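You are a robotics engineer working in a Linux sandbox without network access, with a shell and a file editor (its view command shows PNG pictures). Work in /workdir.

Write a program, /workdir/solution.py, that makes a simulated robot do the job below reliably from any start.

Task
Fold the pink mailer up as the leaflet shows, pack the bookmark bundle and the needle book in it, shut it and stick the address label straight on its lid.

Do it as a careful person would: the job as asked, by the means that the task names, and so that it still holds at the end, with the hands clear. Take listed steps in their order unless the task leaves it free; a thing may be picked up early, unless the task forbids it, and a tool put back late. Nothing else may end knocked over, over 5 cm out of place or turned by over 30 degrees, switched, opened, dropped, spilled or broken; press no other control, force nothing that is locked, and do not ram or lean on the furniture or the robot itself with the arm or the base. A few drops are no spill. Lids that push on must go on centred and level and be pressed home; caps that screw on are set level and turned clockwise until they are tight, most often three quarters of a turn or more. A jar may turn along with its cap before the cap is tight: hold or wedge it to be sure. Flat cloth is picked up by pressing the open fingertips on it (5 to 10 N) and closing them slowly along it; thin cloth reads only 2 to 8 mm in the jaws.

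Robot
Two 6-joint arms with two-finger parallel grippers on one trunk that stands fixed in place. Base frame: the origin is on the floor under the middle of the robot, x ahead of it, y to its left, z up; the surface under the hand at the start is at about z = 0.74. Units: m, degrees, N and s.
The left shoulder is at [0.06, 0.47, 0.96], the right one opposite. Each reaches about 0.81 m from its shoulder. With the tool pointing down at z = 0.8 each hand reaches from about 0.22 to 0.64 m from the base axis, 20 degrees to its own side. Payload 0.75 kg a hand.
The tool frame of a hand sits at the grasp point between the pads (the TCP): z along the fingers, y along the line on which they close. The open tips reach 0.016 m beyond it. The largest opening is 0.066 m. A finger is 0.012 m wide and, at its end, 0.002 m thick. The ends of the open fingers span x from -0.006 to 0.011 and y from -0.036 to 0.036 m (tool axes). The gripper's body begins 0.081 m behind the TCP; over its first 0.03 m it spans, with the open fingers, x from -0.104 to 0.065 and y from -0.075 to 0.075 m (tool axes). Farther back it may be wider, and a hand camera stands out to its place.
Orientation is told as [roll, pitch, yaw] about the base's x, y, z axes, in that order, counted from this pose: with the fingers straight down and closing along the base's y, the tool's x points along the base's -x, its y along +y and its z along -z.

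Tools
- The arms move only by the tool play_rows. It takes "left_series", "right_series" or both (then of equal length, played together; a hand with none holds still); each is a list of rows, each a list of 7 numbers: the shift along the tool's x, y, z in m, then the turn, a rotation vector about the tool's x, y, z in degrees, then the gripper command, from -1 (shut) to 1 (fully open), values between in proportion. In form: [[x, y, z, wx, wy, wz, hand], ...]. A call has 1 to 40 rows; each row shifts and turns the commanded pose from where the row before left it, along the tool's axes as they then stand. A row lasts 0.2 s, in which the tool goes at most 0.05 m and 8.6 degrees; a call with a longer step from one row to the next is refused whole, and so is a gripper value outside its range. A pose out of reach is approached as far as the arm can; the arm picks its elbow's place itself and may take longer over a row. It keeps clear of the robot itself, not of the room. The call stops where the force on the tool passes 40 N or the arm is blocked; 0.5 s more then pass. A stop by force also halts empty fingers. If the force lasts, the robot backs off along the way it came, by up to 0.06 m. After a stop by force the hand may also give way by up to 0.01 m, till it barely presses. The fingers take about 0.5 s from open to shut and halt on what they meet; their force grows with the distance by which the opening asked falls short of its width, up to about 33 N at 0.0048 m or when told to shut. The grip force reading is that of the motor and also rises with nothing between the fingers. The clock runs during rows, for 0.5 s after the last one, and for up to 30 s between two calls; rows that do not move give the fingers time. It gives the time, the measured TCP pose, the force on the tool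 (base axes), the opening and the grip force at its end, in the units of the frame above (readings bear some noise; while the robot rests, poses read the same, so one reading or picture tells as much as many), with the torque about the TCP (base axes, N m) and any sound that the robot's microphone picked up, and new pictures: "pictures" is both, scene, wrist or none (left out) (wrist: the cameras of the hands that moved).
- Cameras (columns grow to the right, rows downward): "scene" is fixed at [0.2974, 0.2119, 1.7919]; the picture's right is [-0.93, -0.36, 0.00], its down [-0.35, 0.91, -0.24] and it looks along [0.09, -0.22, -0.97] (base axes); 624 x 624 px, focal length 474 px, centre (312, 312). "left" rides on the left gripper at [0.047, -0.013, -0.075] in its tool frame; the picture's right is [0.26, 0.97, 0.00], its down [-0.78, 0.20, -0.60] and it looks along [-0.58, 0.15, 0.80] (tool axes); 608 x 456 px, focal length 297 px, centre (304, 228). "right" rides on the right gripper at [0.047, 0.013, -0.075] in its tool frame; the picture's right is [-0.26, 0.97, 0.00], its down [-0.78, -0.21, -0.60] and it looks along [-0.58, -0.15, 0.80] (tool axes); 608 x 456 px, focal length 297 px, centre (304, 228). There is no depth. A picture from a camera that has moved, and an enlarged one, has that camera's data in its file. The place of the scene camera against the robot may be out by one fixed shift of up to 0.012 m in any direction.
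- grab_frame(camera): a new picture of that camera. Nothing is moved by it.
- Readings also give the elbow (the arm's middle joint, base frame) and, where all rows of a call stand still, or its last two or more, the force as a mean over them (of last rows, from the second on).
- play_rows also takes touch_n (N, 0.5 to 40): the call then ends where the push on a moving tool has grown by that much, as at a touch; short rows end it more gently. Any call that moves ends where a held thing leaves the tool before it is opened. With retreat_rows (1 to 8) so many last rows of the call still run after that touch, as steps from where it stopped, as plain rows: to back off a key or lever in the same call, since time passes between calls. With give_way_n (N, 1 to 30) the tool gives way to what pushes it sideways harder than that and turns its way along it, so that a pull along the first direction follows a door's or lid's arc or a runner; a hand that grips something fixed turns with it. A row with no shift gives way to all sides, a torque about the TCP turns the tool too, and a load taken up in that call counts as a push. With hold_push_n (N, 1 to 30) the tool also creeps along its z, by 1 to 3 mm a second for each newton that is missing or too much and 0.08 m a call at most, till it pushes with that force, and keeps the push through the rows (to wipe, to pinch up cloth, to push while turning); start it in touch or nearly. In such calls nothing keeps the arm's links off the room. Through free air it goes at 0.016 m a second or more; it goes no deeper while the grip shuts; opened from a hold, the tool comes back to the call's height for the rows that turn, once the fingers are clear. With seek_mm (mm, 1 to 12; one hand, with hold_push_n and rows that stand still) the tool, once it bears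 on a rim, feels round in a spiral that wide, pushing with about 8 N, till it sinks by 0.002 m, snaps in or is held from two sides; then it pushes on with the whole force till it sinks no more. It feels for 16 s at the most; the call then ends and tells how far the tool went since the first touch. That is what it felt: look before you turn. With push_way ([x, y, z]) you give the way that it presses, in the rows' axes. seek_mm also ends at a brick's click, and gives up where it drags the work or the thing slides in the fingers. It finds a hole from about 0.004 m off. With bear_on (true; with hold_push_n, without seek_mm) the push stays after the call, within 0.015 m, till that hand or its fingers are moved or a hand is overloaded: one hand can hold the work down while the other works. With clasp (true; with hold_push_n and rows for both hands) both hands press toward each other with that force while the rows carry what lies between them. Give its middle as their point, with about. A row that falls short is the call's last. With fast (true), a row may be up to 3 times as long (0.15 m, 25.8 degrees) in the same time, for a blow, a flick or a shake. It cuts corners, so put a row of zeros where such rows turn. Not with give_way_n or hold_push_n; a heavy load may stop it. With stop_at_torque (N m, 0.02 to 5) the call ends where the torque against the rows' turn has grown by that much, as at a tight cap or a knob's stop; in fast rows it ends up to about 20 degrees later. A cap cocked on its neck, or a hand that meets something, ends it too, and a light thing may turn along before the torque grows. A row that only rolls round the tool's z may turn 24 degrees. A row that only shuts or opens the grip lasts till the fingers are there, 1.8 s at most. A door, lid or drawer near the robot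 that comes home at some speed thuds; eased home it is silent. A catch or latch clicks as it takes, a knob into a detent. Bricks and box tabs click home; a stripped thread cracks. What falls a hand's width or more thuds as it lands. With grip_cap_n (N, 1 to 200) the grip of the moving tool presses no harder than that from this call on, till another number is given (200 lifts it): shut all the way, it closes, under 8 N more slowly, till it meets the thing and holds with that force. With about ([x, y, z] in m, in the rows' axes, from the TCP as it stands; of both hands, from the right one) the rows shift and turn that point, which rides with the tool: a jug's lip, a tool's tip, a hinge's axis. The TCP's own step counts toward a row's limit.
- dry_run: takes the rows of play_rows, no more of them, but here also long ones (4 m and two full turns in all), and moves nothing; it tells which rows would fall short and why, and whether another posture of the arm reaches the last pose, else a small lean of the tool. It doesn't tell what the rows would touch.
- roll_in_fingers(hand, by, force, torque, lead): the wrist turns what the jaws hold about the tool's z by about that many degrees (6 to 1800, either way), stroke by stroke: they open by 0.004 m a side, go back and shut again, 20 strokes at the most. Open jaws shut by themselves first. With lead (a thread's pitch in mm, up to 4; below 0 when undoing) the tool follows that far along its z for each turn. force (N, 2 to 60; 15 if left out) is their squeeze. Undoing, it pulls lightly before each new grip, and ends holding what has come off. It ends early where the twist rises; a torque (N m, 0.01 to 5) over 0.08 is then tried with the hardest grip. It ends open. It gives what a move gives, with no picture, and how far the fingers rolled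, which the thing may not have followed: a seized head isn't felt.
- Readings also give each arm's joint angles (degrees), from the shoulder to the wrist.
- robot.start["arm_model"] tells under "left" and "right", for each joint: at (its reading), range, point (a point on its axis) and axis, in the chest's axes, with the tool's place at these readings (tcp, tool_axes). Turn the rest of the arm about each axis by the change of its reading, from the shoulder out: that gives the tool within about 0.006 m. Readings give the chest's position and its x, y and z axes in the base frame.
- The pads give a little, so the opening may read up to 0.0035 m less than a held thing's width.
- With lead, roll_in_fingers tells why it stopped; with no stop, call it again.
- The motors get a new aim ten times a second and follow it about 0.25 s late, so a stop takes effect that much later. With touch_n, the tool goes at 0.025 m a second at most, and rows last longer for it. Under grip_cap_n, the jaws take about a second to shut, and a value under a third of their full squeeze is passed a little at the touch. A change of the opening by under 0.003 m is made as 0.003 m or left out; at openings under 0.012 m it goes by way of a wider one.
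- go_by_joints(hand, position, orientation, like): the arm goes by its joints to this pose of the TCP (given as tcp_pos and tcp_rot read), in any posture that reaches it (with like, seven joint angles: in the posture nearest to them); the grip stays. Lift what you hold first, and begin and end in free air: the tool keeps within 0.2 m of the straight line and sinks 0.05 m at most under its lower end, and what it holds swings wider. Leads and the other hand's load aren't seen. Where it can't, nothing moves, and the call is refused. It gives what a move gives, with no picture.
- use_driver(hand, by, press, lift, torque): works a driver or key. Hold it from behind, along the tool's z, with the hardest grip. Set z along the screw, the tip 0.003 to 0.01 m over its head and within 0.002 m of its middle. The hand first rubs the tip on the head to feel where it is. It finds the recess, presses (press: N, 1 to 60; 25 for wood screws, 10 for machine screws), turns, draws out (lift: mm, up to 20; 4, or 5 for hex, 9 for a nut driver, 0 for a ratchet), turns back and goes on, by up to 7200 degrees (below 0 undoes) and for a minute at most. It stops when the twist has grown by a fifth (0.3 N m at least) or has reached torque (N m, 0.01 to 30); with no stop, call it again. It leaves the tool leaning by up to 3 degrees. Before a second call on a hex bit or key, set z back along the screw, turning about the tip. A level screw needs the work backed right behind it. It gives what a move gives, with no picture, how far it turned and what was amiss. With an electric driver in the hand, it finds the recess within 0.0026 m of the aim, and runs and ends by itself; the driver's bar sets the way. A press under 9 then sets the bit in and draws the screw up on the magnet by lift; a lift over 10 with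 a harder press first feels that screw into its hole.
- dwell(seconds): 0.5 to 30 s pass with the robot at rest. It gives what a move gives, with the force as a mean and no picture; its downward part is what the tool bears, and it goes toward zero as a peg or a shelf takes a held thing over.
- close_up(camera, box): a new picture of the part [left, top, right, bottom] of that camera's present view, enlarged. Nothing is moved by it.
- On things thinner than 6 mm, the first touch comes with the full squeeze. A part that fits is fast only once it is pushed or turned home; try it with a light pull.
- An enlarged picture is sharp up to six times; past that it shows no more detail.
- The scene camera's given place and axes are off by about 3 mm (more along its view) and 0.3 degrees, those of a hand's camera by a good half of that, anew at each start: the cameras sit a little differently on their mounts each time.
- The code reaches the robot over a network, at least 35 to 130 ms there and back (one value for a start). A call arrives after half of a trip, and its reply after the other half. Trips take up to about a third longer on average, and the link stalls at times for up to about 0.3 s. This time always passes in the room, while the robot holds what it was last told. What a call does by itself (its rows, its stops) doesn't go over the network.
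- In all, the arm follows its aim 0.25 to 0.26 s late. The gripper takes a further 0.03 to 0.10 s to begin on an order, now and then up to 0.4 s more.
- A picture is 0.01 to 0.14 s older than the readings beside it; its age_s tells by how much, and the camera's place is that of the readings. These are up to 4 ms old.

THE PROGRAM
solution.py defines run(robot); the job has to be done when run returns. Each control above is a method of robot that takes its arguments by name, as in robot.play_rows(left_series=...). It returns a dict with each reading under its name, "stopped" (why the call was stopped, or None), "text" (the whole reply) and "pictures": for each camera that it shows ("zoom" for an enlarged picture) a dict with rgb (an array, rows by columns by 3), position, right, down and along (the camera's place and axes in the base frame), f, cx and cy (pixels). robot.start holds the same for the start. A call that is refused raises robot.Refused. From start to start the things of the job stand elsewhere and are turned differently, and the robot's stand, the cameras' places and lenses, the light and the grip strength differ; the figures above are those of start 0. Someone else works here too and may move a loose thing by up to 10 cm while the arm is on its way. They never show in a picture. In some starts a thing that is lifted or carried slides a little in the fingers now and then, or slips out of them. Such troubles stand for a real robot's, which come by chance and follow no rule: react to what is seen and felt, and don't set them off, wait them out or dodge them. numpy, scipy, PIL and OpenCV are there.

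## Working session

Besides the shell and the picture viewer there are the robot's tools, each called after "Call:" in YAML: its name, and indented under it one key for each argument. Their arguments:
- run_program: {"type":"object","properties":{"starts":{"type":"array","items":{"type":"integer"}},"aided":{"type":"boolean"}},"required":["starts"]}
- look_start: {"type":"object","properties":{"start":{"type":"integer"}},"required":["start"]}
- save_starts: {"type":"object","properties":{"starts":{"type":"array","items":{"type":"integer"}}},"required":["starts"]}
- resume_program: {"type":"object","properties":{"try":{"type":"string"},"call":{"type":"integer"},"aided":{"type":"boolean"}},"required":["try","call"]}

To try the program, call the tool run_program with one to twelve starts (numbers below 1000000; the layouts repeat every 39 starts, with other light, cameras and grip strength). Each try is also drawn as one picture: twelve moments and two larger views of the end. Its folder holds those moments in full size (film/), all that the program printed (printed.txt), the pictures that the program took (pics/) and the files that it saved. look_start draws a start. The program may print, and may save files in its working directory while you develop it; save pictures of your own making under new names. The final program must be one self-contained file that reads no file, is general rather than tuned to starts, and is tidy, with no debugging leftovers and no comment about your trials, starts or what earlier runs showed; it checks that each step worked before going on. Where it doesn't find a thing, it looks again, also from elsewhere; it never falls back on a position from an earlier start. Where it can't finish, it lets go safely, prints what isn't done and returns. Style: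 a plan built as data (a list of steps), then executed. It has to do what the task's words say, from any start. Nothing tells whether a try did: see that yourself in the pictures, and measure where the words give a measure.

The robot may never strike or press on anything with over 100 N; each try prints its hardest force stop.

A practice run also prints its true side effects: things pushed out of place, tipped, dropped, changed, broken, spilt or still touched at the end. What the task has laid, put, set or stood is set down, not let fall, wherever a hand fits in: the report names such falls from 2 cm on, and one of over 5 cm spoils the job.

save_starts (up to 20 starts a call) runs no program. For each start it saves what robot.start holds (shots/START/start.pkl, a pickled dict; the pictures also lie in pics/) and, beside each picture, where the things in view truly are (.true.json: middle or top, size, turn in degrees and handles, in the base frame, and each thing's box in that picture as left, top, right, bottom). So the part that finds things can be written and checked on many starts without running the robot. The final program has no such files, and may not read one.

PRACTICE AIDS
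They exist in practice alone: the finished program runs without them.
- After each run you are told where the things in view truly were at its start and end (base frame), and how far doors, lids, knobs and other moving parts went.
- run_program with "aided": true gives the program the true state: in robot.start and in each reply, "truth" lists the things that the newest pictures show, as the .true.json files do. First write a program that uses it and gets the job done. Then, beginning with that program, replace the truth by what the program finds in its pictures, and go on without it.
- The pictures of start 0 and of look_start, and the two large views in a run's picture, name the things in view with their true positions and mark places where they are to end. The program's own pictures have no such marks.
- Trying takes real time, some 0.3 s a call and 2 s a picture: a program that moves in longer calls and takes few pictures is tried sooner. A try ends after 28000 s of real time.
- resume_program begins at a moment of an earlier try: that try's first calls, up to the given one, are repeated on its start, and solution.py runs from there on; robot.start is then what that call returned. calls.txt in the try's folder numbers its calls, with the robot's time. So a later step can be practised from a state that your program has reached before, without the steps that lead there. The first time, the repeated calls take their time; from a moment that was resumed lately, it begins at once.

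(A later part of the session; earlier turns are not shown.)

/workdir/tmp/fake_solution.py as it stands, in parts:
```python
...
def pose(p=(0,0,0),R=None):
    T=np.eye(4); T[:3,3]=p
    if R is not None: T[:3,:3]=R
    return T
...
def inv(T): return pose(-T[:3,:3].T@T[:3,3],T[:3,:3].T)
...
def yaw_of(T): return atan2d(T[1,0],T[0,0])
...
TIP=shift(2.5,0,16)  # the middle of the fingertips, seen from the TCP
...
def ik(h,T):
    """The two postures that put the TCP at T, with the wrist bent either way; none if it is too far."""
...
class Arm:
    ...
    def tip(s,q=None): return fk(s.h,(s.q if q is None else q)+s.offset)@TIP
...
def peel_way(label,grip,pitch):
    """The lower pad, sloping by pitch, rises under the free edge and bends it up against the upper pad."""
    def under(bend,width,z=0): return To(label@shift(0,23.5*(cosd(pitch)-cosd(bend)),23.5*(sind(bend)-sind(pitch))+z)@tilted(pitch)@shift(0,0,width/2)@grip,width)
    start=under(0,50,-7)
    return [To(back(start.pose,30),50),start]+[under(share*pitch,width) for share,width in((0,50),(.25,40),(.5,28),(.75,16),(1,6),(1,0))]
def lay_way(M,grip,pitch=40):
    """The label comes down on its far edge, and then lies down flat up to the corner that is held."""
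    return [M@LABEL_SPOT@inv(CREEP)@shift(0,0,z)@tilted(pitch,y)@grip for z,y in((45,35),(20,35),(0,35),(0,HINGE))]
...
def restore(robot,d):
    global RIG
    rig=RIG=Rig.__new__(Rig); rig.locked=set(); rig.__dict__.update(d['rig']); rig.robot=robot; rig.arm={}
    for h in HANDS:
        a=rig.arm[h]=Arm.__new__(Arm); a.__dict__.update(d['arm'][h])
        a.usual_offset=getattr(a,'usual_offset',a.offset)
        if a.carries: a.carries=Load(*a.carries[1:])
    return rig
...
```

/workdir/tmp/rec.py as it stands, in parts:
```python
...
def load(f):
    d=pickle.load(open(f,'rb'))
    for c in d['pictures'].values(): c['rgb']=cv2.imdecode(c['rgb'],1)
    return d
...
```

```bash
cd /workdir && cat src/ee_find.py src/f_hold.py; ls runs | tail -5; ls runs/089_start34 | head -30; grep -n "step 20" -A60 runs/089_start34/log.txt | head -120
```

```text
## Finding things
Item=namedtuple('Item','size floor')
ITEMS={'bookmark bundle':Item((132,46,16),3),'needle book':Item((76,52,16),19)}
TRAY_FLOOR=TABLE+5
FEEDER_TOP=TABLE+75.3
WORK_AREA=on_table(350,30,-90)
def peer(rig,h,frame,distance=230):
    """A view from above of the place at frame, for which this free hand is taken there."""
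    other=rig.arm[OTHER[h]]; busy=cKDTree(np.vstack([arm_points(other.h,other.q+other.offset,other.opening),at(rig.mailer,card_points(rig.folds))])); above=shift(*frame[:3,3])@Rz(-90)
    poses=[stand(above,SIDE[h],(0,0,0),tilt,azimuth,roll)@shift(0,0,-distance)@Ry(30)@shift(-45,0,91) for tilt in(20,35,5) for azimuth in(0,-60,60,-120) for roll in(0,90,-90,180)]
    rating,T=first_good(poses,lambda T:ease(rig,h,[T],busy)[0],24); dev('peer',h,round(rating))
    if rating<5: raise Trouble(f'the {h} hand has no room to look from')
    let_go(rig,h); travel(rig,h,T,ease(rig,h,[T])[1],66); rig.settle(h)
    return view_from(rig,h)
def is_sure(fit,names):
    doubt=dict(zip(['tilt','x','y','yaw',*NAMED[1:]],np.sqrt(np.diag(fit.covariance))))
    return is_clean(fit) and max(doubt['x'],doubt['y'],2*doubt['yaw'],*[doubt[name]/2.5 for name in names])<2
def look(rig,*names,slack=1,otherwise=None):
    """Sees how the mailer lies and how the named creases stand. It is trouble if it is far from where it should be.

    otherwise gives the angles that the creases would have if the last move had failed.
    """
    expected=rig.mailer; pivot=sum(90*SIDE[h] for h in HANDS if rig.arm[h].holds=='wall'); guesses=[rig.folds]+([{**rig.folds,**otherwise}] if otherwise else [])
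    def see(M): return max((see_mailer(views,M,folds,names,slack,pivot) for folds in guesses),key=worth)
    hands=[h for h in HANDS if not rig.arm[h].carries]; views=take_views(rig,at(expected,card_points(rig.folds)),hands); fit=see(expected)
    for h in HANDS:
        if not is_sure(fit,names) and is_parked(rig,h):
            dev('unsure',round(fit.explained),round(fit.stray)); views.append(peer(rig,h,fit.mailer,320)); park(rig,h); fit=see(fit.mailer)
    if fit.explained<60: raise Trouble('the mailer is not to be seen')
    doubts=zip(NAMED[1:],np.sqrt(np.diag(fit.covariance))[4:]); loose=loose_creases(rig.folds); rig.mailer=on_table(*fit.mailer[:2,3],yaw_of(fit.mailer))
    rig.folds.update({name:fit.folds[name] for name,doubt in doubts if name in names or doubt<2 and name in loose})
    for h,view,camera in zip(hands,views[1:],fit.cameras[1:]):
        if is_clean(fit) and not rig.arm[h].force.any(): rig.arm[h].correct(camera@inv(view.T))
    length,angle=apart(expected,rig.mailer)
    if length>15*slack or angle>8*slack: raise Trouble('the mailer has moved')
def find(rig,name,h,plane,extent,turn=90):
    """Searches a plane for a thing, from where the cameras are and then from above several places."""
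    views=take_views(rig,around(plane,extent),[h])
    for place in(None,*around(plane,extent/3)):
        if place is not None: views=[*views[:2],peer(rig,h,shift(*place),330)]
        T,seen=search_thing(views,name,plane,extent,turn); dev('find',name,round(seen,2))
        if seen>.45: return T
    raise Trouble(f'the {name} is not to be seen')
Sighting=namedtuple('Sighting','q mounted camera weight')
SURVEY_POSES=[((130,20,120),10,0,0),((110,-30,110),35,25,10),((120,60,130),25,10,70),((140,0,100),20,20,-35)]
def sight_blank(rig):
    """For each hand, where the flat blank shows its camera to be in several postures."""
    M=rig.mailer; middle=on_table(np.clip(M[0,3],320,380),M[1,3],-90); sightings={h:[] for h in HANDS}
    for point,roll,pitch,yaw in SURVEY_POSES:
        poses={h:pose(at(middle,np.multiply(point,(sg,1,1))),(Rx(sg*roll)@Ry(pitch)@Rz(sg*yaw))[:3,:3]@DOWN) for h,sg in SIDE.items()}
        rig.play({h:arm.plan([Grip(66,1),Swing(arm.solve(poses[h],bend=1))],60,25) for h,arm in rig.arm.items()},wait=3,free=True)
        for h,arm in rig.arm.items():
            view=view_from(rig,h); fit=fit_camera(view,M,rig.folds,(12,4),30); dev('sight',h,round(fit.explained),round(fit.stray))
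            weight=np.linalg.cholesky(np.linalg.inv(fit.covariance[-6:,-6:]+np.diag(np.repeat([.5,.09],3))**2)).T
            if is_clean(fit) and fit.explained>250: sightings[h].append(Sighting(arm.q,inv(fk(h,arm.q+arm.offset))@view.T@inv(arm.mount),fit.cameras[0],weight))
    if min(map(len,sightings.values()))<3: raise Trouble('a hand did not get enough views of the blank')
    return sightings
def fit_camera(view,M,folds,doubt,start):
    view.doubt=np.repeat(doubt,3); return fit_mailer([view],M,folds,np.full(len(NAMED)+2,.01),start)
def calibrate(rig,sightings):
    """Finds how far the joints' readings and the cameras' mounts are off, together with the true place of the blank."""
    doubt=np.r_[np.tile([.4,.4,.5,1,1,4,1.5,1.5,1.5,.17,.17,.17],2),12,12,2]; seen_at=rig.mailer
    def blank(x): return seen_at@shift(*x[24:26],0)@Rz(x[26])
    def misses(x):
        for h,own in zip(HANDS,x[:24].reshape(2,12)):
            for q,mounted,camera,weight in sightings[h]:
                T=seen_at@inv(blank(x))@fk(h,q+own[:6])@mounted@twist(own[6:]); yield from weight@np.r_[T[:3,3]-camera[:3,3],rotvec(T[:3,:3]@camera[:3,:3].T)]
    best=least_squares(lambda x:np.r_[list(misses(x)),x/doubt],np.zeros(27),x_scale=doubt); dev('calibrated',round(best.cost),best.x[[5,17,24,25,26]].round(1))
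    if best.cost>150: raise Trouble('the views of the blank do not agree')
    for arm,own in zip(rig.arm.values(),best.x[:24].reshape(2,12)): arm.offset=arm.usual_offset=own[:6]; arm.mount=twist(own[6:])
    rig.mailer=blank(best.x)
def find_blank(rig,views):
    fit=fit_mailer(views,search_mailer(views,WORK_AREA,rig.folds,240,56),rig.folds,[20,20,10]+[.01]*(len(NAMED)-1),20); dev('blank',round(fit.explained),round(fit.stray))
    if fit.explained>300: return fit.mailer
def survey(rig):
    """Finds the blank, calibrates the arms and the cameras by it, and finds the feeder and the tray."""
    scenes=take_views(rig,around(WORK_AREA,300),()); stand_clear(rig); scenes+=take_views(rig,around(WORK_AREA,300),()); blank=find_blank(rig,scenes)
    if blank is None: blank=find_blank(rig,[peer(rig,'left',WORK_AREA,380)]); park(rig,'left')
    if blank is None: raise Trouble('the blank is not to be seen')
    rig.mailer=blank; calibrate(rig,sight_blank(rig)); stand_clear(rig)
    rig.scene_pose=max((fit_camera(view,rig.mailer,rig.folds,(8,.4),25) for view in scenes),key=worth).cameras[0]
    tray=find(rig,'tray','left',shift(400,360,TABLE+13),200); rig.things['tray']=(up(tray,-3),np.array([85,115,11])); find_label(rig)
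    rig.far_end=max(575,at(rig.mailer,card_points(rig.folds))[:,0].max()+10)
def is_surveyed(rig):
    """The calibration holds only if the blank has stayed where it was."""
    before=rig.mailer; look(rig,slack=.5); return len(rig.things)==2 and apart(before,rig.mailer)[0]<4
def find_label(rig):
    label=find(rig,'feeder','right',shift(400,-330,FEEDER_TOP)@Rz(-90),220,70); rig.things['feeder']=(label@shift(0,36,-37),np.array([60,71,38]))
    return label
def find_item(rig,name):
    """The pose of a thing's top, which is a little lower if it is not in the tray."""
    top=find(rig,name,'left',shift(400,300,TRAY_FLOOR+ITEMS[name].size[2]),280); in_tray=box_room(rig.things['tray'],top[None,:3,3])<5
    return top if in_tray else up(top,TABLE-TRAY_FLOOR)
def look_again(rig,h,name,T):
    """Where a thing is now that the hand is about to take."""
    now,seen=search_thing([view_from(rig,h)],name,T,32,20); length,angle=apart(T,now); dev('again',name,round(seen,2),round(length),round(angle))
    if seen<.35 or length>25 or angle>15: raise Trouble(f'the {name} has moved')
    return now
## Holding and moving the mailer
# Hand poses are written for the right hand in the mailer's frame; sg = -1 mirrors them for the left one.
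def posed(frame,sg,point,along,closing,camera,offset=0):
    mirror=np.array([sg,1,1]); return frame@hand(mirror*point,mirror*along,mirror*closing,mirror*camera,offset)
def stand(M,sg,point,tilt,azimuth,roll):
    """Shut fingers on a point, leaning toward azimuth (0: their own side, 90: the lid)."""
    along=lean(tilt,azimuth); top=-lean(90-tilt,azimuth+180)
    camera=cosd(roll)*top+sind(roll)*np.array([-sind(azimuth),cosd(azimuth),0]); T=posed(M,sg,np.array(point,float),along,np.cross(along,camera),camera)
    return up(T,np.abs(T[2,:2])@[5.8,2.2])
def wall_grip(M,sg):
    """Fingers astride the side wall that is nearest, from above."""
    return posed(M,sg,np.array([87.4,-6,20]),lean(28,-90)-.07*EX,EX,EY)
def approach(rig,h,poses,width,*angles,then=()):
    """Takes a hand to the first of the poses that it is to go through, and looks at the mailer once more."""
    let_go(rig,h); start=poses[0].pose if isinstance(poses[0],To) else poses[0]
    travel(rig,h,start,ease(rig,h,poses)[1],width,then); rig.settle(h); look(rig,*angles)
def pinch(rig,h,thickness,what,*way,slack=2.5,**how):
    """Shuts the fingers and checks that they hold something this thick."""
    arm=rig.arm[h]; arm.held_width=thickness; rig.move(h,*way,Grip(0,5),**how)
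    dev('pinch',what,round(arm.opening,1))
    if abs(arm.opening-thickness)>slack: raise Trouble(f'the fingers missed the {what}')
def unpinch(rig,h,width,*then,**how):
    rig.arm[h].held_width=0; rig.move(h,Push(0),Grip(width),*then,grip_cap_n=200,**how)
def hold_floor(rig,h,spot,force=25,onward=()):
    """One hand pins the mailer to the table."""
    arm=rig.arm[h]
    if arm.holds==spot: return
    T=stand(rig.mailer,SIDE[h],*spot); approach(rig,h,[up(T,40),T,*onward],0,then=[up(T,12)])
    T=stand(rig.mailer,SIDE[h],*spot); rig.move(h,up(T,6),T,Push(force),speed=20); arm.holds=spot; dev('hold',h,force=h)
    if arm.lag()[2]<-5: raise Trouble(f'the {h} hand did not get down on the mailer')
def hold_wall(rig,h):
    """One hand takes the mailer by a side wall."""
    arm=rig.arm[h]
    if arm.holds=='wall': return
    park(rig,OTHER[h]); T=wall_grip(rig.mailer,SIDE[h]); approach(rig,h,[back(T,62),T],30)
    T=wall_grip(rig.mailer,SIDE[h]); rig.move(h,back(T,45),T); arm.holds='wall'; pinch(rig,h,9.6,'side wall')
def let_go(rig,h):
    arm=rig.arm[h]; holds,arm.holds=arm.holds,None
    if holds=='wall': unpinch(rig,h,28,back(arm.goal(),62))
    elif holds: rig.move(h,Push(0),back(arm.goal(),25),speed=100)
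PARKED={h:stand(on_table(300,0,-90),SIDE[h],(400,0,170),5,30,90) for h in HANDS}
def is_parked(rig,h): return apart(PARKED[h],rig.arm[h].goal())[0]<15
def park(rig,h):
    let_go(rig,h)
    if not is_parked(rig,h): travel(rig,h,PARKED[h],1,then=[] if rig.arm[h].carries else [Grip(66,1)])
def drag(rig,hands,goal):
    """Slides the mailer over the mat with these hands, which pull against the friction of their own push."""
    start=rig.mailer; length,angle=apart(start,goal); shares=np.linspace(0,1,int(max(length/10,angle/3))+4)[1:]; states={h:[] for h in hands}
    for h in hands:
        arm=rig.arm[h]; grip=inv(start)@arm.goal(); q=arm.q_wanted; way=((goal-start)@grip)[:3,3]; pull=-.45*arm.force[2]*way/(np.linalg.norm(way)+3)
        for t in shares:
            q=arm.solve(between(start,goal,t)@grip,q); states[h].append((q,arm.width,arm.force+pull))
    rig.mailer=goal; rig.play(states,wait=2)
    for h in hands: dev('dragged',h,force=h)
def best_spot(rig,h,spots,folds,goal=None):
    """A spot for shut fingers that keeps the hand clear of the card with these folds, and that it can take to goal."""
    card=at(rig.mailer,card_points(folds)); raised=cKDTree(np.vstack([card[card[:,2]>TABLE+12],[0,0,0]]))
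    def rate(spot):
        T=stand(rig.mailer,SIDE[h],*spot); end=T if goal is None else stand(goal,SIDE[h],*spot)
        return min(ease(rig,h,[up(T,40),T,end],width=0)[0],ease(rig,h,[T],raised,width=0)[0])
    rating,spot=first_good(spots,rate); dev('spot',h,round(rating),spot); dev('tight spot',h,round(rating),spot,when=rating<8)
    return spot
SLIDE_SPOTS=[((x,y,3),tilt,azimuth,roll) for x,y in((170,0),(120,0),(110,75),(105,160)) for tilt in(15,30,42) for azimuth in(0,45,-45,80) for roll in(0,90,-90,180)]
def slide(rig,goal):
    """Both hands press on the flat sides of the blank and slide it to goal."""
    for h in HANDS: park(rig,h)
    for h in HANDS: spot=best_spot(rig,h,SLIDE_SPOTS,rig.folds,goal); hold_floor(rig,h,spot,14,[stand(goal,SIDE[h],*spot)])
    drag(rig,HANDS,goal)
    for h in HANDS: let_go(rig,h)
def make_room(rig,work,holder=None):
    """Moves the mailer, if need be, to where there is room for the work: by the holder's wall, if that stands."""
    look(rig)
    for _ in range(2):
        rating,goal=place_for(rig,work+([(holder,[wall_grip(np.eye(4),SIDE[holder])])] if holder else []))
        dev('place',round(rating),goal[:2,3],round(yaw_of(goal)),when=goal is not rig.mailer); dev('tight place',round(rating),when=rating<9)
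        if goal is rig.mailer: return
        if holder: hold_wall(rig,holder); rig.move(holder,Push(1)); drag(rig,[holder],goal); rig.move(holder,Push(22))
        else: slide(rig,goal)
        look(rig,slack=4); length,angle=apart(goal,rig.mailer)
        if length<8 and angle<3: return
def pin(rig,h,spot,work,force):
    """Makes room for the work and has this hand pin the mailer's base."""
    if rig.arm[h].holds!=spot: make_room(rig,[*work,(h,[stand(np.eye(4),SIDE[h],*spot)])]); park(rig,OTHER[h]); hold_floor(rig,h,spot,force); look(rig)
SIDE_SPOT=((42,-4,3),32,-5,-140)
FAR_SPOT=((-10,-4,3),18,-18,-118)
def steady(rig,h,*works,spot=SIDE_SPOT):
    """Makes room for these runs of poses of one hand, and has the other one hold the mailer."""
    holder=OTHER[h]; work=[(h,poses) for poses in works]
    if rig.folds[LETTER[holder]+'outer']<80: return pin(rig,holder,spot,work+[(holder,[stand(np.eye(4),SIDE[holder],*SIDE_SPOT)])],31)
    make_room(rig,work,holder); hold_wall(rig,holder)
    if rig.arm[holder].force[2]>-20: rig.move(holder,Push(22)); look(rig)
def withdraw(rig):
    """After a mishap, takes the hands out of the mailer: first the working one, then the one that holds it."""
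    for h in sorted(HANDS,key=lambda h:rig.arm[h].holds is not None):
        arm=rig.arm[h]
        try:
            if arm.holds: let_go(rig,h)
            elif arm.carries and arm.carries.name in ITEMS: put_back(rig,h)
            elif not arm.carries and (arm.is_gripping() or room_test(rig,h)(arm.q,arm.opening)<15):
                arm.resync(); unpinch(rig,h,max(arm.opening,min(arm.opening+25,40)),back(arm.goal(),60))
        except Trouble as trouble: print(f'While drawing back: {trouble}.')
089_start3
089_start30
089_start32
089_start34
089_start7
calls.txt
film
film.png
log.txt
pics
printed.txt
rec_0006_cal0.pkl
rec_0007_cal1.pkl
rec_0009_cal2.pkl
rec_0010_cal3.pkl
rec_0012_cal4.pkl
rec_0013_cal5.pkl
rec_0015_cal6.pkl
rec_0016_cal7.pkl
rec_0018_cal8.pkl
rec_0018_cal9.pkl
rec_0020_thing.pkl
rec_0022_thing.pkl
rec_0025_look.pkl
rec_0028_look.pkl
rec_0031_look.pkl
rec_0037_look.pkl
rec_0046_look.pkl
rec_0053_look.pkl
rec_0059_look.pkl
rec_0067_look.pkl
rec_0076_look.pkl
rec_0080_look.pkl
rec_0095_look.pkl
rec_0099_look.pkl
```

```bash
cd /workdir && tail -70 runs/089_start34/log.txt; sed -n '838,890p' runs/089_start34/calls.txt | cut -c1-250
```

```text
789 1124 look (0.0,-0.0,-0.0) err(-2.1,1.6,0.1) 1059/19 lid=-30/999(e-30,s3)
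792 1127 look (-0.1,-0.0,-0.0) err(-2.2,1.6,0.1) 1070/21
793 1127 thing needle book err(-3.3,1.8,179.7) z828 6
793 1127 in hand 0.93 0.7
798 1136 thing needle book err(-2.8,3.0,-0.7) z767 0
798 1136 packed 0.89 [38. 30.]
798 1136 == 19 shut the lid
801 1136 look (0.1,0.3,-0.0) err(-2.2,1.9,0.1) 926/17 lid=-30/-32(e-30,s3) tuck=68/999(e68,s1)
806 1146 look (-0.1,-0.2,-0.0) err(-2.2,1.7,0.1) 1255/22 lid=-30/-32(e-30,s2) tuck=68/69(e68,s1)
810 1152 lid (0, 90) lag[ 2 -1  2] F[4 3 3]
813 1156 lid (35, 95) lag[1 2 3] F[11  8  0]
816 1156 look (-1.4,-3.0,0.5) err(-3.0,1.7,-0.5) 667/59
819 1163 lid (57, 113) lag[2 2 2] F[-1  0  6]
822 1163 look (-0.5,-2.4,0.3) err(-3.1,1.2,-0.2) 673/4
824 1165 lid (69, 112) lag[ 1 -2  0] F[-1  0 11]
825 1167 home 74 lag[2 0 4] F[2 1 5]
826 1169 home 80 lag[ 8  3 11] F[-2  0  4]
827 1171 home 86 lag[9 2 9] F[-5 -2  9]
828 1172 home 91 lag[5 0 2] F[-7 -4 13]
832 1174 look (-1.7,-4.7,0.1) err(-2.6,2.2,-0.0) 721/13 lid=92/92(e91,s1)
832 1174 == 20 peel the label off its feeder
836 1178 look (-0.7,-0.8,-0.0) err(-3.3,1.4,-0.1) 784/8
838 1178 thing feeder err(-1.1,-1.2,-1.1) z815 0
838 1178 find feeder 0.77
838 1178 label plan 16 0 1 50
842 1190 thing label err(-2.0,-1.3,0.7) z815 0
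842 1190 again label 0.4 1 2
844 1195 label pinch 0.0
848 1203 TROUBLE the robot refused: it found no way there; nothing moved
848 1203 NOT DONE peel the label off its feeder
851 1208 look (-0.1,0.1,0.0) err(-3.4,1.5,-0.1) 777/14
853 1208 thing feeder err(162.0,51.1,-45.6) z886 85
853 1208 find feeder 0.35
853 1208 peer right 24
856 1213 thing feeder err(127.1,-60.8,138.6) z1009 86
856 1213 find feeder 0.33
856 1213 peer right 24
859 1218 thing feeder err(255.2,-129.5,138.8) z1003 85
859 1218 find feeder 0.35
859 1218 peer right 24
862 1222 thing feeder err(323.5,-4.5,137.9) z1006 86
862 1222 find feeder 0.26
862 1222 peer right 24
865 1226 thing feeder err(193.6,70.3,138.8) z1005 85
865 1226 find feeder 0.35
865 1226 TROUBLE the feeder is not to be seen
867 1234 by joints [-0.1  0.3  0.1  0.4  0.4 -0.1]
871 1239 peer left 24
876 1245 thing label err(-10.0,13.4,-9.4) z838 45
876 1245 label held 0.35 (-3.0,-13.5,-2.0)
876 1245 == 21 lay the label on the lid
878 1245 look (0.5,-0.0,-0.1) err(-3.0,1.5,-0.2) 436/11
882 1248 look (-0.2,-0.2,-0.1) err(-3.2,1.3,-0.3) 473/12
884 1253 NOT DONE lay the label on the lid
886 1253 look (-1.9,1.6,0.2) err(-2.3,1.3,-0.1) 576/9
890 1257 look (0.7,0.3,0.5) err(-3.1,4.1,-0.6) 548/70 lid=92/78(e90,s1)
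892 1262 NOT DONE lay the label on the lid
894 1262 look (-0.8,3.1,0.3) err(-3.0,1.8,-0.3) 674/6
898 1266 look (0.8,-4.2,0.0) err(-4.4,6.3,-0.3) 518/53 RW=66/95(e96,s15)
900 1270 NOT DONE lay the label on the lid
902 1270 look (-0.9,0.6,0.4) err(-3.5,1.4,0.0) 656/7
906 1274 look (2.1,-4.1,0.1) err(-2.2,6.7,-0.9) 494/61 lid=52/86(e89,s1)
908 1280 NOT DONE lay the label on the lid
910 1280 look (-1.1,1.0,0.3) err(-2.7,1.4,-0.5) 589/23 lid=58/92(e52,s2) tuck=105/88(e101,s1)
914 1283 look (2.6,2.8,-0.0) err(-3.5,15.4,-0.6) 540/70 lid=47/86(e58,s1)
916 1289 NOT DONE lay the label on the lid
918 1289 look (-1.4,2.7,0.1) err(-2.9,1.2,-0.5) 657/19 lid=58/92(e47,s1) tuck=105/88(e102,s0)
922 1292 look (2.0,3.6,0.1) err(-3.3,15.6,-0.3) 568/59 lid=46/86(e58,s1)
924 1297 NOT DONE lay the label on the lid
924 1297 == end
838 1178.5 s grab_frame
839 1180.7 s play_rows
840 1189.1 s play_rows
841 1190.0 s play_rows
842 1190.1 s grab_frame
843 1191.9 s play_rows
844 1194.7 s play_rows
845 1196.1 s play_rows
846 1197.8 s play_rows
847 1203.4 s play_rows
848 1207.7 s play_rows
849 1207.8 s close_up
850 1207.9 s grab_frame
851 1208.1 s close_up
852 1208.2 s grab_frame
853 1212.2 s play_rows
854 1213.2 s play_rows
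855 1213.2 s grab_frame
856 1216.6 s play_rows
857 1217.5 s play_rows
858 1217.6 s grab_frame
859 1220.9 s play_rows
860 1221.9 s play_rows
861 1221.9 s grab_frame
862 1225.2 s play_rows
863 1226.2 s play_rows
864 1226.2 s grab_frame
865 1232.4 s play_rows
866 1233.5 s go_by_joints
867 1235.8 s play_rows
868 1236.8 s play_rows
869 1237.8 s play_rows
870 1238.7 s play_rows
871 1244.1 s play_rows
872 1245.1 s play_rows
873 1245.2 s grab_frame
874 1245.2 s close_up
875 1245.3 s grab_frame
876 1245.5 s close_up
877 1245.6 s grab_frame
878 1247.1 s play_rows
879 1248.0 s play_rows
880 1248.1 s close_up
881 1248.2 s grab_frame
882 1249.1 s play_rows
883 1252.8 s play_rows
884 1252.9 s close_up
885 1253.0 s grab_frame
886 1255.7 s play_rows
887 1256.6 s play_rows
888 1256.7 s close_up
889 1256.8 s grab_frame
890 1258.2 s play_rows
```

```bash
cd /workdir && ls runs/089_start34/pics | tail -40 | head -40; ls runs/089_start34/*.pkl | tail -30; cat runs/089_start34/printed.txt | tail; cat build.py; cat tmp/see.py
```

```text
942_zoom.json
942_zoom.png
943_left.json
943_left.png
946_zoom.json
946_zoom.png
947_left.json
947_left.png
950_zoom.json
950_zoom.png
951_left.json
951_left.png
954_zoom.json
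954_zoom.png
955_left.json
955_left.png
958_zoom.json
958_zoom.png
959_left.json
959_left.png
962_zoom.json
962_zoom.png
963_left.json
963_left.png
966_zoom.json
966_zoom.png
967_left.json
967_left.png
970_zoom.json
970_zoom.png
971_left.json
971_left.png
974_zoom.json
974_zoom.png
975_left.json
975_left.png
978_zoom.json
978_zoom.png
979_left.json
979_left.png
runs/089_start34/rec_0894_look.pkl
runs/089_start34/rec_0898_look.pkl
runs/089_start34/rec_0902_look.pkl
runs/089_start34/rec_0906_look.pkl
runs/089_start34/rec_0910_look.pkl
runs/089_start34/rec_0914_look.pkl
runs/089_start34/rec_0918_look.pkl
runs/089_start34/rec_0922_look.pkl
runs/089_start34/step00.pkl
runs/089_start34/step01.pkl
runs/089_start34/step02.pkl
runs/089_start34/step03.pkl
runs/089_start34/step04.pkl
runs/089_start34/step05.pkl
runs/089_start34/step06.pkl
runs/089_start34/step07.pkl
runs/089_start34/step08.pkl
runs/089_start34/step09.pkl
runs/089_start34/step10.pkl
runs/089_start34/step11.pkl
runs/089_start34/step12.pkl
runs/089_start34/step13.pkl
runs/089_start34/step14.pkl
runs/089_start34/step15.pkl
runs/089_start34/step16.pkl
runs/089_start34/step17.pkl
runs/089_start34/step18.pkl
runs/089_start34/step19.pkl
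runs/089_start34/step20.pkl
runs/089_start34/step21.pkl
Trouble: the robot refused: it found no way there; nothing moved.
Trouble: the feeder is not to be seen.
FAILED 21 lay the label on the lid
calls 924 sim 1297 real 1289
"""python3 build.py [truth] [quiet] [resume=RUN:STEP] [stop=N] [tries=N] [extra=file] -> dev version of solution.py"""
import sys,glob,pickle,os
o=dict(a.split('=') if '=' in a else (a,1) for a in sys.argv[1:])
s=''.join(open(f).read() for f in sorted(glob.glob('/workdir/src/[a-h]*_*.py')))
if 'truth' in o: s+=open('/workdir/dev/truth.py').read()
if 'extra' in o: s+=open(o['extra']).read()
s+=open('/workdir/src/i_plan.py').read()+open('/workdir/dev/hook.py').read()
if 'truth' not in o and os.path.exists('/workdir/dev/spy.py'): s+=open('/workdir/dev/spy.py').read()
if 'after' in o: s+=open(o['after']).read()
R=None
if 'resume' in o:
    run,step=o['resume'].split(':'); run=os.path.basename(glob.glob(f"/workdir/runs/{int(run.split(chr(46))[0]):03d}_start"+(run.split(chr(46))[1] if chr(46) in run else "*"))[0]); R=(run,int(step))
    print('resume',run,'call',pickle.load(open('/workdir/runs/%s/step%02d.pkl'%R,'rb'))['rig']['n'])
s+=f"RESUME={R}; STOP={o.get('stop',99)}; VERBOSE={'quiet' not in o}; TRIES={o.get('tries','TRIES')}; AIDED=False\n"
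compile(s,'solution.py','exec'); open(o.get('out','/workdir/solution.py'),'w').write(s)
"""python3 tmp/see.py RUN.START height cols calls... : recorded views (new format), with the fit drawn if -f"""
from vt import *
def rload(f):
    d=pickle.load(open(f,'rb')); V=[]
    for c,T,doubt in d['views']:
        c['rgb']=cv2.imdecode(c['rgb'],1); v=View(c,T,(1,1)); v.doubt=doubt; V.append(v)
    return d,V
def rdir(a): return glob.glob(f'/workdir/runs/{int(a.split(".")[0]):03d}_start{a.split(".")[1]}')[0]
if __name__=='__main__':
    A=[a for a in sys.argv[1:] if a!='-f']; R=rdir(A[0]); h=int(A[1]); cols=int(A[2]); rows=[]
    for n in A[3:]:
        f=min(glob.glob(R+'/rec_*'),key=lambda f:abs(int(f.split('rec_')[1][:4])-int(n))); d,V=rload(f)
        if '-f' in sys.argv and d['kind']=='look':
            fit=see_mailer(V,*d['args']); tf=true_folds(d['truth']); print(f[-13:],round(fit.explained),round(fit.stray),*[f'{ab(k)}={fit.folds[k]:.0f}/{v:.0f}' for k,v in tf.items() if abs(fit.folds[k]-v)>4]); r=draw(V,dict(pictures={i:v.picture for i,v in enumerate(V)}),fit,h)
        else:
            r=np.hstack([cv2.resize(v.picture['rgb'][...,::-1],None,fx=h/v.picture['rgb'].shape[0],fy=h/v.picture['rgb'].shape[0],interpolation=cv2.INTER_AREA) for v in V])
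        r=np.pad(r,((0,0),(0,4*h),(0,0)))[:,:int(3.7*h)].copy(); cv2.putText(r,f.split('rec_')[1][:-4],(4,16),0,.55,(0,255,255),2); rows.append(r)
    while len(rows)%cols: rows.append(rows[0]*0)
    cv2.imwrite('/workdir/tmp/sheet.png',np.vstack([np.hstack(rows[i:i+cols]) for i in range(0,len(rows),cols)]))
```

View /workdir/runs/089_start34/film.png

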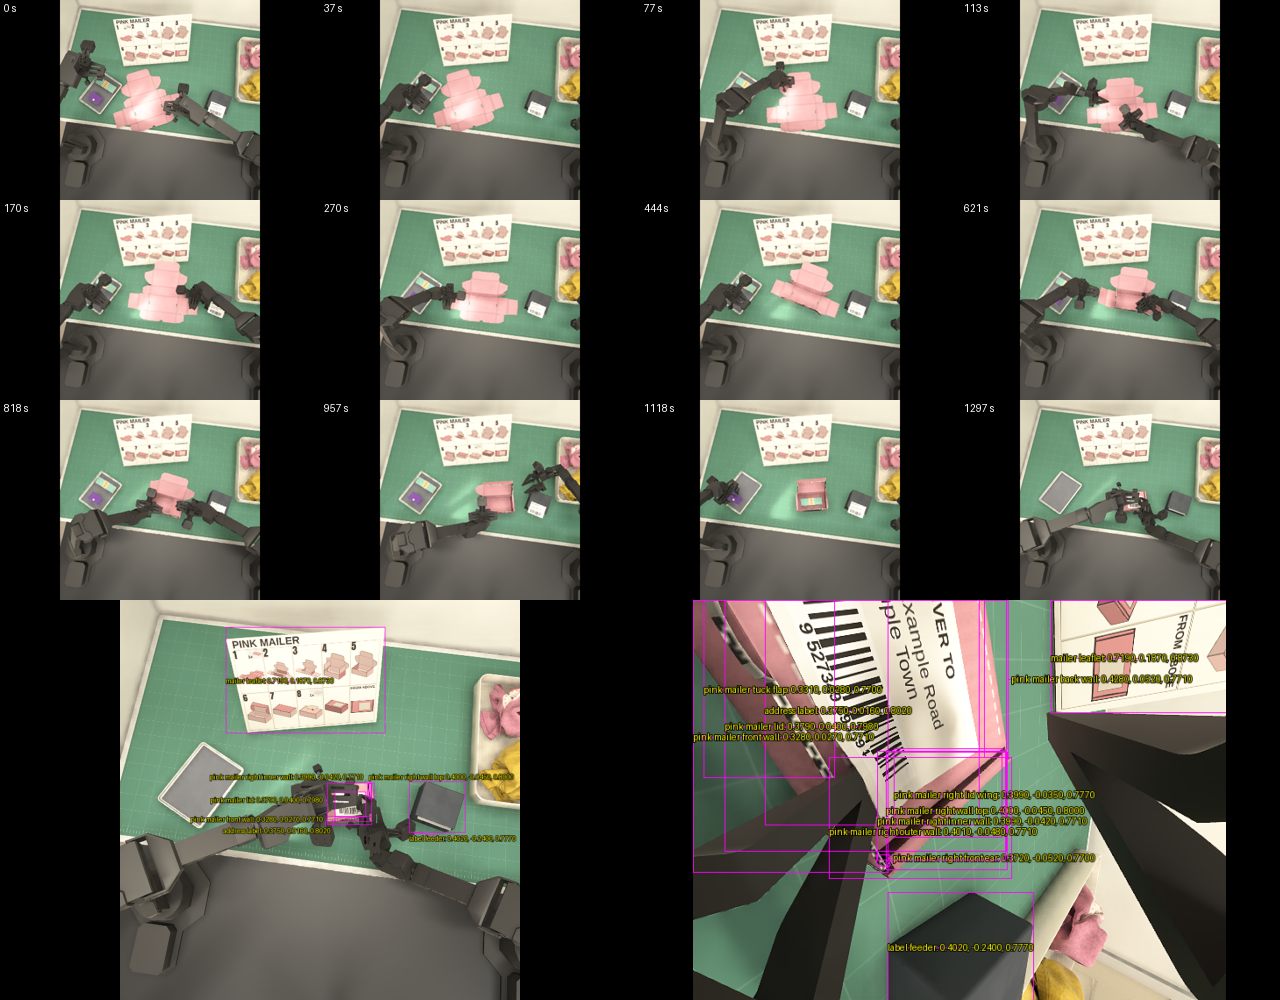

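```bash
cd /workdir/tmp && python3 see.py 89.34 330 1 842 876 882 890; cat ../dev/hook.py; cat ../dev/spy.py
```

```text
# ---------------------------------------------------------------- dev: logging, truth, recording, resume
import pickle,time,os
FAKE=False; RIG=None; LOG=None
NAMES={'front':'front wall','back':'back wall','lid':'lid','tuck':'tuck flap'}
for s_,n_ in(('R','right'),('L','left')):
    for a_,b_ in(('front ear','front ear'),('back ear','back ear'),('outer','outer wall'),('top','wall top'),('inner','inner wall'),('wing','lid wing')): NAMES[s_+' '+a_]=n_+' '+b_
_init,_call=Rig.__init__,Rig.call
def _init2(s,robot):
    global RIG; RIG=s; s.n=0; s.t=0; s.truth={}; s.fresh={}; s.step=''; _init(s,robot); s.truth={x['name']:x for x in robot.start.get('truth',[])}
def _call2(s,name,**k):
    s.n+=1; r=_call(s,name,**k); s.t=r.get('time_s',s.t)
    if name in('play_rows','dwell','go_by_joints'): s.fresh={}; s.last=r
    if r.get('pictures'): t={x['name']:x for x in r.get('truth',[])}; s.truth.update(t); s.fresh.update(t)
    if r.get('stopped'): dev('stop:',r['stopped'][:90])
    for l in r.get('text','').split('\n'):
        if 'heard' in l: dev(l[:80])
        elif l and name in('play_rows','go_by_joints','dwell') and not l.startswith(('left_','right_','chest','time_s','stopped','stops so')) and 'joints allow' not in l: dev('NOTE',len(k.get('left_series',k.get('right_series',[]))),l[:200])
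    return r
Rig.__init__,Rig.call=_init2,_call2
def ab(n): return ''.join(w[0] for w in n.split()).upper() if ' ' in n else n
def get_truth(rig,names):
    for cam in('scene','left','right'):
        if AIDED and not FAKE and not all(n in rig.fresh for n in names): rig.call('grab_frame',camera=cam)
    return rig.fresh if not FAKE else rig.truth
def true_folds(t): return {n:t['pink mailer '+v]['now'] for n,v in NAMES.items() if 'pink mailer '+v in t}
def true_pose(x): return shift(*np.array(x['centre'])*1000)@Rz(x['yaw'])
def true_mailer(t): x=t['pink mailer']; return on_table(x['centre'][0]*1000,x['centre'][1]*1000,x['yaw'])
def diff(A,B): D=inv(A)@B; return '(%.1f,%.1f,%.1f)'%(D[0,3],D[1,3],yaw_of(D))
def dev(*a,when=True,angles=None,force=None):
    global LOG
    if not when: return
    rig=RIG; line=' '.join(map(str,a))
    if angles and AIDED and VERBOSE and not FAKE:
        names=[angles] if isinstance(angles,str) else angles; f=true_folds(get_truth(rig,['pink mailer '+NAMES[n] for n in names]))
        line+=' '+' '.join(f'{ab(n)}={f[n]:.0f}' for n in names if n in f)
    if force and not FAKE:
        R=rig.mailer[:3,:3].T; line+=' lag%s F%s'%((R@rig.arm[force].lag()).round().astype(int),(R@rig.last[force+'_contact_force']).round().astype(int))
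    if FAKE: return rig.robot.note(line)
    LOG=LOG or open('log.txt','w'); LOG.write(f'{rig.n} {rig.t:.0f} {line}\n'); LOG.flush()
def state_of(rig): return dict(rig={n:v for n,v in rig.__dict__.items() if n not in('robot','arm')},arm={h:dict(a.__dict__) for h,a in rig.arm.items()})
def plain(x):
    if isinstance(x,Load): return ('Load',*x)
    return {k:plain(v) for k,v in x.items()} if isinstance(x,dict) else x
def restore(robot,d):
    global RIG
    rig=RIG=Rig.__new__(Rig); rig.locked=set(); rig.__dict__.update(d['rig']); rig.robot=robot; rig.arm={}
    for h in HANDS:
        a=rig.arm[h]=Arm.__new__(Arm); a.__dict__.update(d['arm'][h])
        a.usual_offset=getattr(a,'usual_offset',a.offset)
        if a.carries: a.carries=Load(*a.carries[1:])
    return rig
def packed(c): return dict(c,rgb=cv2.imencode('.png',c['rgb'])[1])
def record(rig,kind,pictures,**k):
    if FAKE: return
    d=state_of(rig); d['rig']=dict(d['rig'],scene=dict(rig.scene,rgb=None),last=None)
    pickle.dump(plain(dict(d,kind=kind,pictures={n:packed(c) for n,c in pictures.items()},**k)),open(f'rec_{rig.n:04d}_{kind}.pkl','wb'))
def run(robot):
    global AIDED
    AIDED='truth' in robot.start; first=0
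    if RESUME: rig=restore(robot,pickle.load(open('/workdir/runs/%s/step%02d.pkl'%RESUME,'rb'))); first=RESUME[1]
    else: rig=Rig(robot)
    t0=time.time()
    for number,step in list(enumerate(PLAN))[first:STOP]:
        rig.step=step.name; dev('==',number,step.name)
        if not FAKE: pickle.dump(plain(state_of(rig)),open('step%02d.pkl'%number,'wb'))
        if not carry_out(rig,step): print('FAILED',number,step.name); break
    else:
        if not FAKE: pickle.dump(plain(state_of(rig)),open('step%02d.pkl'%(number+1),'wb'))
    dev('== end')
    if not FAKE: print('calls',rig.n,'sim',round(rig.t),'real',round(time.time()-t0))
# ---------------------------------------------------------------- dev: records what vision saw and compares it with the truth
_view_init=View.__init__
def _view_init2(s,picture,T,doubt): _view_init(s,picture,T,doubt); s.picture=picture
View.__init__=_view_init2
def keep(kind,views,**k):
    rig=RIG
    if rig is None or rig.robot is None: return
    rig.kept=getattr(rig,'kept',0)+1
    pickle.dump(dict(kind=kind,step=rig.step,n=rig.n,truth=dict(rig.fresh),views=[(dict(v.picture,rgb=cv2.imencode('.png',v.picture['rgb'],[cv2.IMWRITE_PNG_COMPRESSION,1])[1]),v.T,v.doubt) for v in views],**k),open(f'rec_{rig.n:04d}_{kind}.pkl','wb'))
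_see,_look,_thing,_camera,_blank=see_mailer,look,search_thing,fit_camera,find_blank
def see_mailer(views,M,folds,names,slack,pivot=0):
    keep('look',views,args=(M,dict(folds),names,slack,pivot)); fit=_see(views,M,folds,names,slack,pivot); rig=RIG
    if rig is None or rig.robot is None: return fit
    t=rig.fresh; f=true_folds(t); sg=np.sqrt(np.diag(fit.covariance))
    err='err'+diff(true_mailer(t),fit.mailer) if 'pink mailer' in t else ''
    dev('look',diff(M,fit.mailer),err,f'{fit.explained:.0f}/{fit.stray:.0f}',*[f'{ab(n)}={fit.folds[n]:.0f}/{f.get(n,999):.0f}(e{folds[n]:.0f},s{s:.0f})' for n,s in zip(NAMED[1:],sg[4:]) if n in names or abs(f.get(n,fit.folds[n])-fit.folds[n])>12 or abs(fit.folds[n]-folds[n])>12])
    return fit
def search_thing(views,name,T,extent,turn):
    keep('thing',views,args=(name,T,extent,turn)); F,seen=_thing(views,name,T,extent,turn)
    if RIG is None or RIG.robot is None: return F,seen
    x=RIG.fresh.get({'label':'address label','feeder':'address label','tray':'white order tray'}.get(name,name))
    if x: dev('thing',name,'err'+diff(true_pose(x),F),'z%.0f'%(x['centre'][2]*1000),x.get('tilt',''))
    return F,seen
def fit_camera(view,M,folds,doubt,start):
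    keep(f'cal{getattr(RIG,"kept",0)}',[view],args=(M,dict(folds),doubt,start)); return _camera(view,M,folds,doubt,start)
```

View /workdir/tmp/sheet.png

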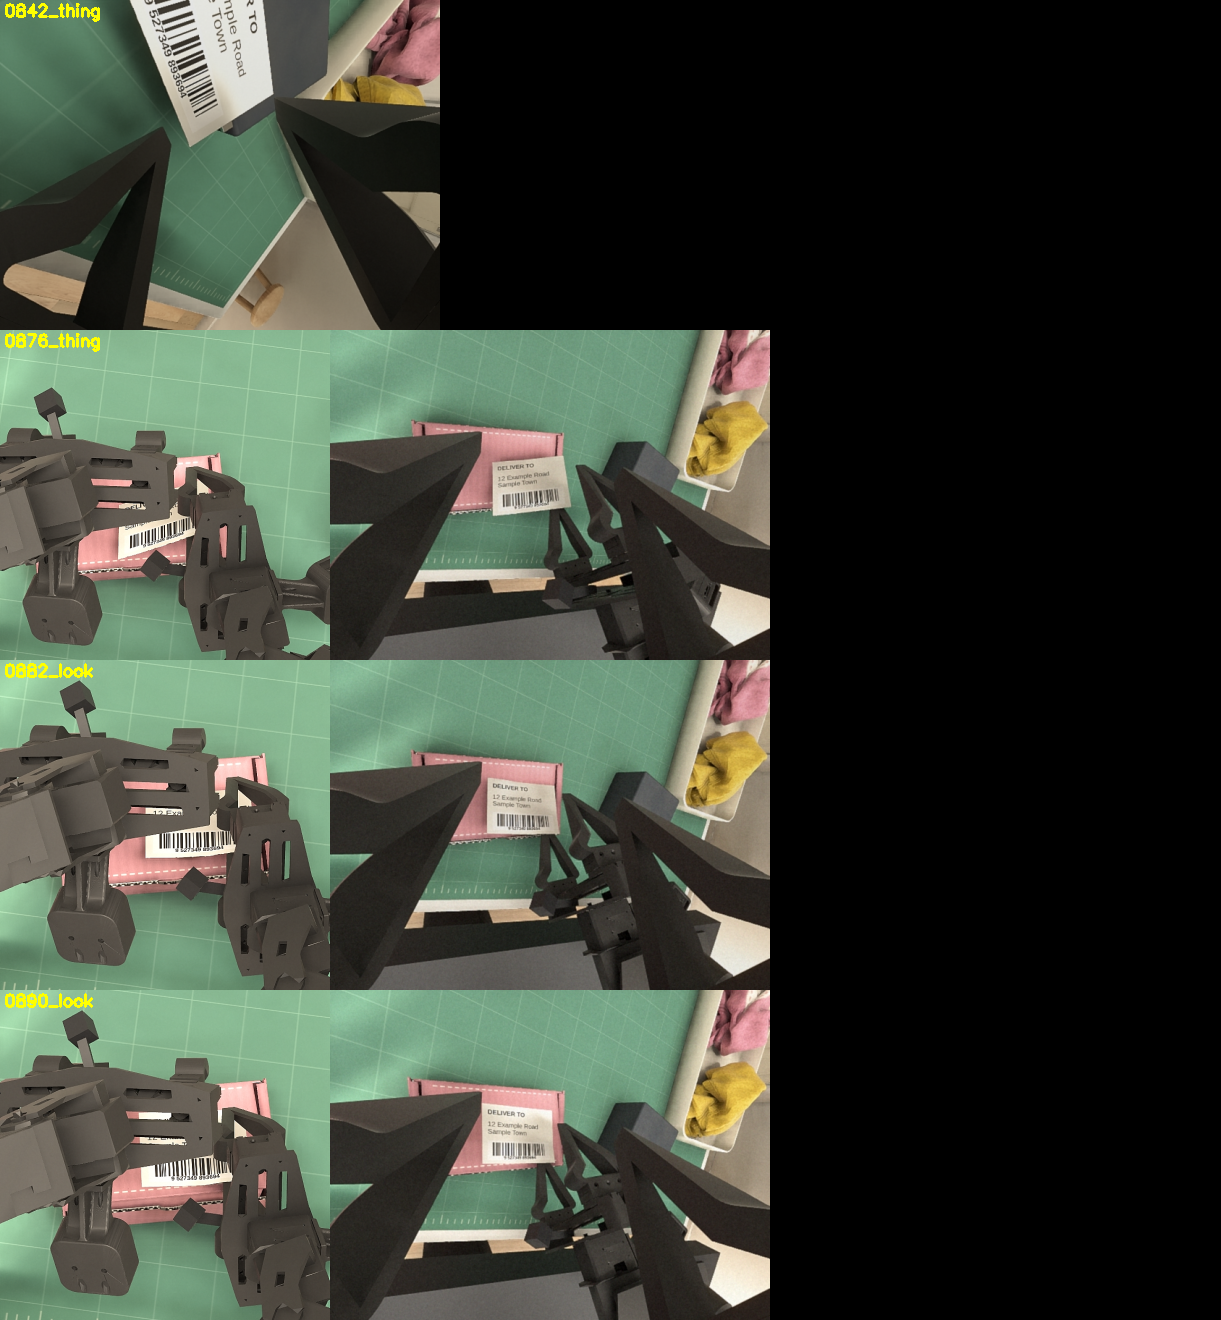

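```bash
cd /workdir/tmp && cat vt.py | head -30; cat > t34.py <<'E'
from vt import *
import pickle
for st in (20,21):
    d=pickle.load(open(f'/workdir/runs/089_start34/step{st}.pkl','rb')); rig=restore(None,d)
    a=rig.arm['right']; print(st,a.q.round(1),a.q_wanted.round(1),a.offset.round(2),a.tip()[:3,3].round(1),rig.mailer[:3,3].round(),yaw_of(rig.mailer))
    if a.carries:
        print(a.carries.grip.round(2)); 
        for T in lay_way(rig.mailer,a.carries.grip): print(T[:3,3].round(1),[q.round() for q in ik('right',T@inv(TIP))])
        way=peel_way(a.carries.origin,a.carries.grip,50)
        for T in way[:2]+way[-1:]: print(T.pose[:3,3].round(1),[q.round() for q in ik('right',T.pose@inv(TIP))])
E
python3 t34.py; grep -c . ../runs/089_start34/calls.txt; python3 - <<'E'
import json,glob
for n in range(940,982):
    for f in glob.glob(f'/workdir/runs/089_start34/pics/{n}_*.json'):
        d=json.load(open(f)); print(f[-16:],{k:v for k,v in d.items() if k in('position',)})
E
```

```text
import sys,os; os.environ['OMP_NUM_THREADS']=os.environ['OPENBLAS_NUM_THREADS']='1'; sys.path.insert(0,'/workdir/tmp'); from rec import load
import glob,pickle,numpy as np,subprocess,time,cv2
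cv2.setNumThreads(1); np.set_printoptions(suppress=True,linewidth=170,precision=1)
subprocess.run(['python3','/workdir/build.py','out=/workdir/tmp/vt_solution.py']+([] if os.path.exists('/workdir/dev/spy.py') else ['truth']))
G={}; exec(compile(open('/workdir/tmp/vt_solution.py').read(),'/workdir/tmp/vt_solution.py','exec'),G); globals().update({k:v for k,v in G.items() if k[0]!='_'})
def rec(f):
    d=load(f); rig=restore(None,d); rig.scene['rgb']=np.zeros((624,624,3),'u1'); return rig,d
def views_of(rig,d): return [scene_view(rig,c) if n=='scene' else hand_view(rig.arm[n],c) for n,c in d['pictures'].items()]
def tstate(rig):
    """true pose (refined from the panels' middles) and angles"""
    t=rig.fresh; f=true_folds(t)
    if 'pink mailer' not in t: return None,f
    M=true_mailer(t)
    for a,b in(('left outer wall','right outer wall'),('left front ear','right front ear')):
        a,b=t.get('pink mailer '+a),t.get('pink mailer '+b)
        if a and b and abs(a['now']-b['now'])<1:
            v=np.subtract(b['centre'],a['centre']); return on_table(M[0,3],M[1,3],(yaw_of(M)+2*atan2d(v[1],v[0]))/3),f
    return M,f
def draw(views,d,fit,h=456):
    out=[]; frames=panel_frames(fit.mailer,fit.folds)
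    for v,c,T in zip(views,d['pictures'].values(),fit.cameras):
        im=(c['rgb'][...,::-1]*.7).astype('u1').copy(); seen,P,W,O=visible_edges(frames,T[:3,3]); u,s=v.project(P,T); m=match(v,T,frames,1)
        for p in u[(s>0)&(np.abs(u).max(1)<1e4)]: cv2.circle(im,tuple(p.round().astype(int).tolist()),1,(255,255,0),-1)
        for p,ok,g in zip(v.pixels,m.near&(np.abs(m.miss)<2),v.on_mat&(v.gaps<4)): cv2.circle(im,tuple(p.round().astype(int).tolist()),1,(0,255,255) if ok else (0,0,255) if g else (255,0,0),-1)
        out.append(cv2.resize(im,None,fx=h/im.shape[0],fy=h/im.shape[0],interpolation=cv2.INTER_AREA))
    out=np.hstack(out); return np.pad(out,((0,0),(0,max(0,4*h-out.shape[1])),(0,0)))[:,:4*h]
def scene_cal(run):
    f=f'/workdir/tmp/cal_{run}.pkl'
    if not os.path.exists(f):
        rig,d=rec(glob.glob(f'/workdir/runs/{run}/rec_*_things.pkl')[0]); v=View(d['pictures']['scene'],rig.scene_pose,(8,.4))
20 [ 13.3 -14.  132.3   3.3  62.1 -21.7] [ 13.4 -12.8 131.2   1.9  62.8 -21.2] [-1.1  0.1 -0.6  3.4  0.9  1.1] [ 295.7 -397.   910.4] [371.  41. 740.] -78.0448452452138
21 [ 71.3  29.   96.1 110.5 -45.2  10.9] [ 71.3  29.2  96.3 110.5 -45.   11.1] [-1.1  0.1 -0.6  3.4  0.9  1.1] [371.4  -9.2 884.2] [370.  42. 740.] -78.05718997627521
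[[ -1.   0.   0.  30.]
 [  0.   0.   1. -22.]
 [  0.   1.   0.   0.]
 [  0.   0.   0.   1.]]
[370.8  -9.6 881.6] [array([  70.,   29.,   96.,  -66.,   44., -168.]), array([ 70.,  29.,  96., 114., -44.,  12.])]
[370.8  -9.6 856.6] [array([  70.,   32.,   96.,  -70.,   43., -163.]), array([ 70.,  32.,  96., 110., -43.,  17.])]
[370.8  -9.6 836.6] [array([  70.,   35.,   97.,  -72.,   42., -159.]), array([ 70.,  35.,  97., 108., -42.,  21.])]
[360.3 -12.3 806.7] [array([  71.,   38.,   98.,  -77.,   41., -152.]), array([ 71.,  38.,  98., 103., -41.,  28.])]
[ 324.9 -245.2  837.4] [array([  63.,   10.,  134.,  -62.,   46., -144.]), array([ 63.,  10., 134., 118., -46.,  36.])]
[ 343.6 -249.9  814.4] [array([  59.,   15.,  133.,  -68.,   42., -139.]), array([ 59.,  15., 133., 112., -42.,  41.])]
[ 333.1 -247.3  823.3] [array([  62.,   13.,  134.,  -65.,   43., -141.]), array([ 62.,  13., 134., 115., -43.,  39.])]
923
cs/942_zoom.json {'position': [0.1441, 0.0906, 1.8297]}
cs/943_left.json {'position': [0.3831, 0.1172, 1.0754]}
cs/946_zoom.json {'position': [0.1441, 0.0906, 1.8297]}
cs/947_left.json {'position': [0.3833, 0.1171, 1.0756]}
cs/950_zoom.json {'position': [0.1441, 0.0906, 1.8297]}
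cs/951_left.json {'position': [0.3836, 0.117, 1.0756]}
cs/954_zoom.json {'position': [0.1441, 0.0906, 1.8297]}
cs/955_left.json {'position': [0.3836, 0.1169, 1.0758]}
cs/958_zoom.json {'position': [0.1441, 0.0906, 1.8297]}
cs/959_left.json {'position': [0.3838, 0.1167, 1.0759]}
cs/962_zoom.json {'position': [0.1441, 0.0906, 1.8297]}
cs/963_left.json {'position': [0.3839, 0.1166, 1.0758]}
cs/966_zoom.json {'position': [0.1441, 0.0906, 1.8297]}
cs/967_left.json {'position': [0.384, 0.1166, 1.0757]}
cs/970_zoom.json {'position': [0.1441, 0.0906, 1.8297]}
cs/971_left.json {'position': [0.3841, 0.1165, 1.0756]}
cs/974_zoom.json {'position': [0.1441, 0.0906, 1.8297]}
cs/975_left.json {'position': [0.3842, 0.1166, 1.0754]}
cs/978_zoom.json {'position': [0.1441, 0.0906, 1.8297]}
cs/979_left.json {'position': [0.3843, 0.1165, 1.0753]}
```

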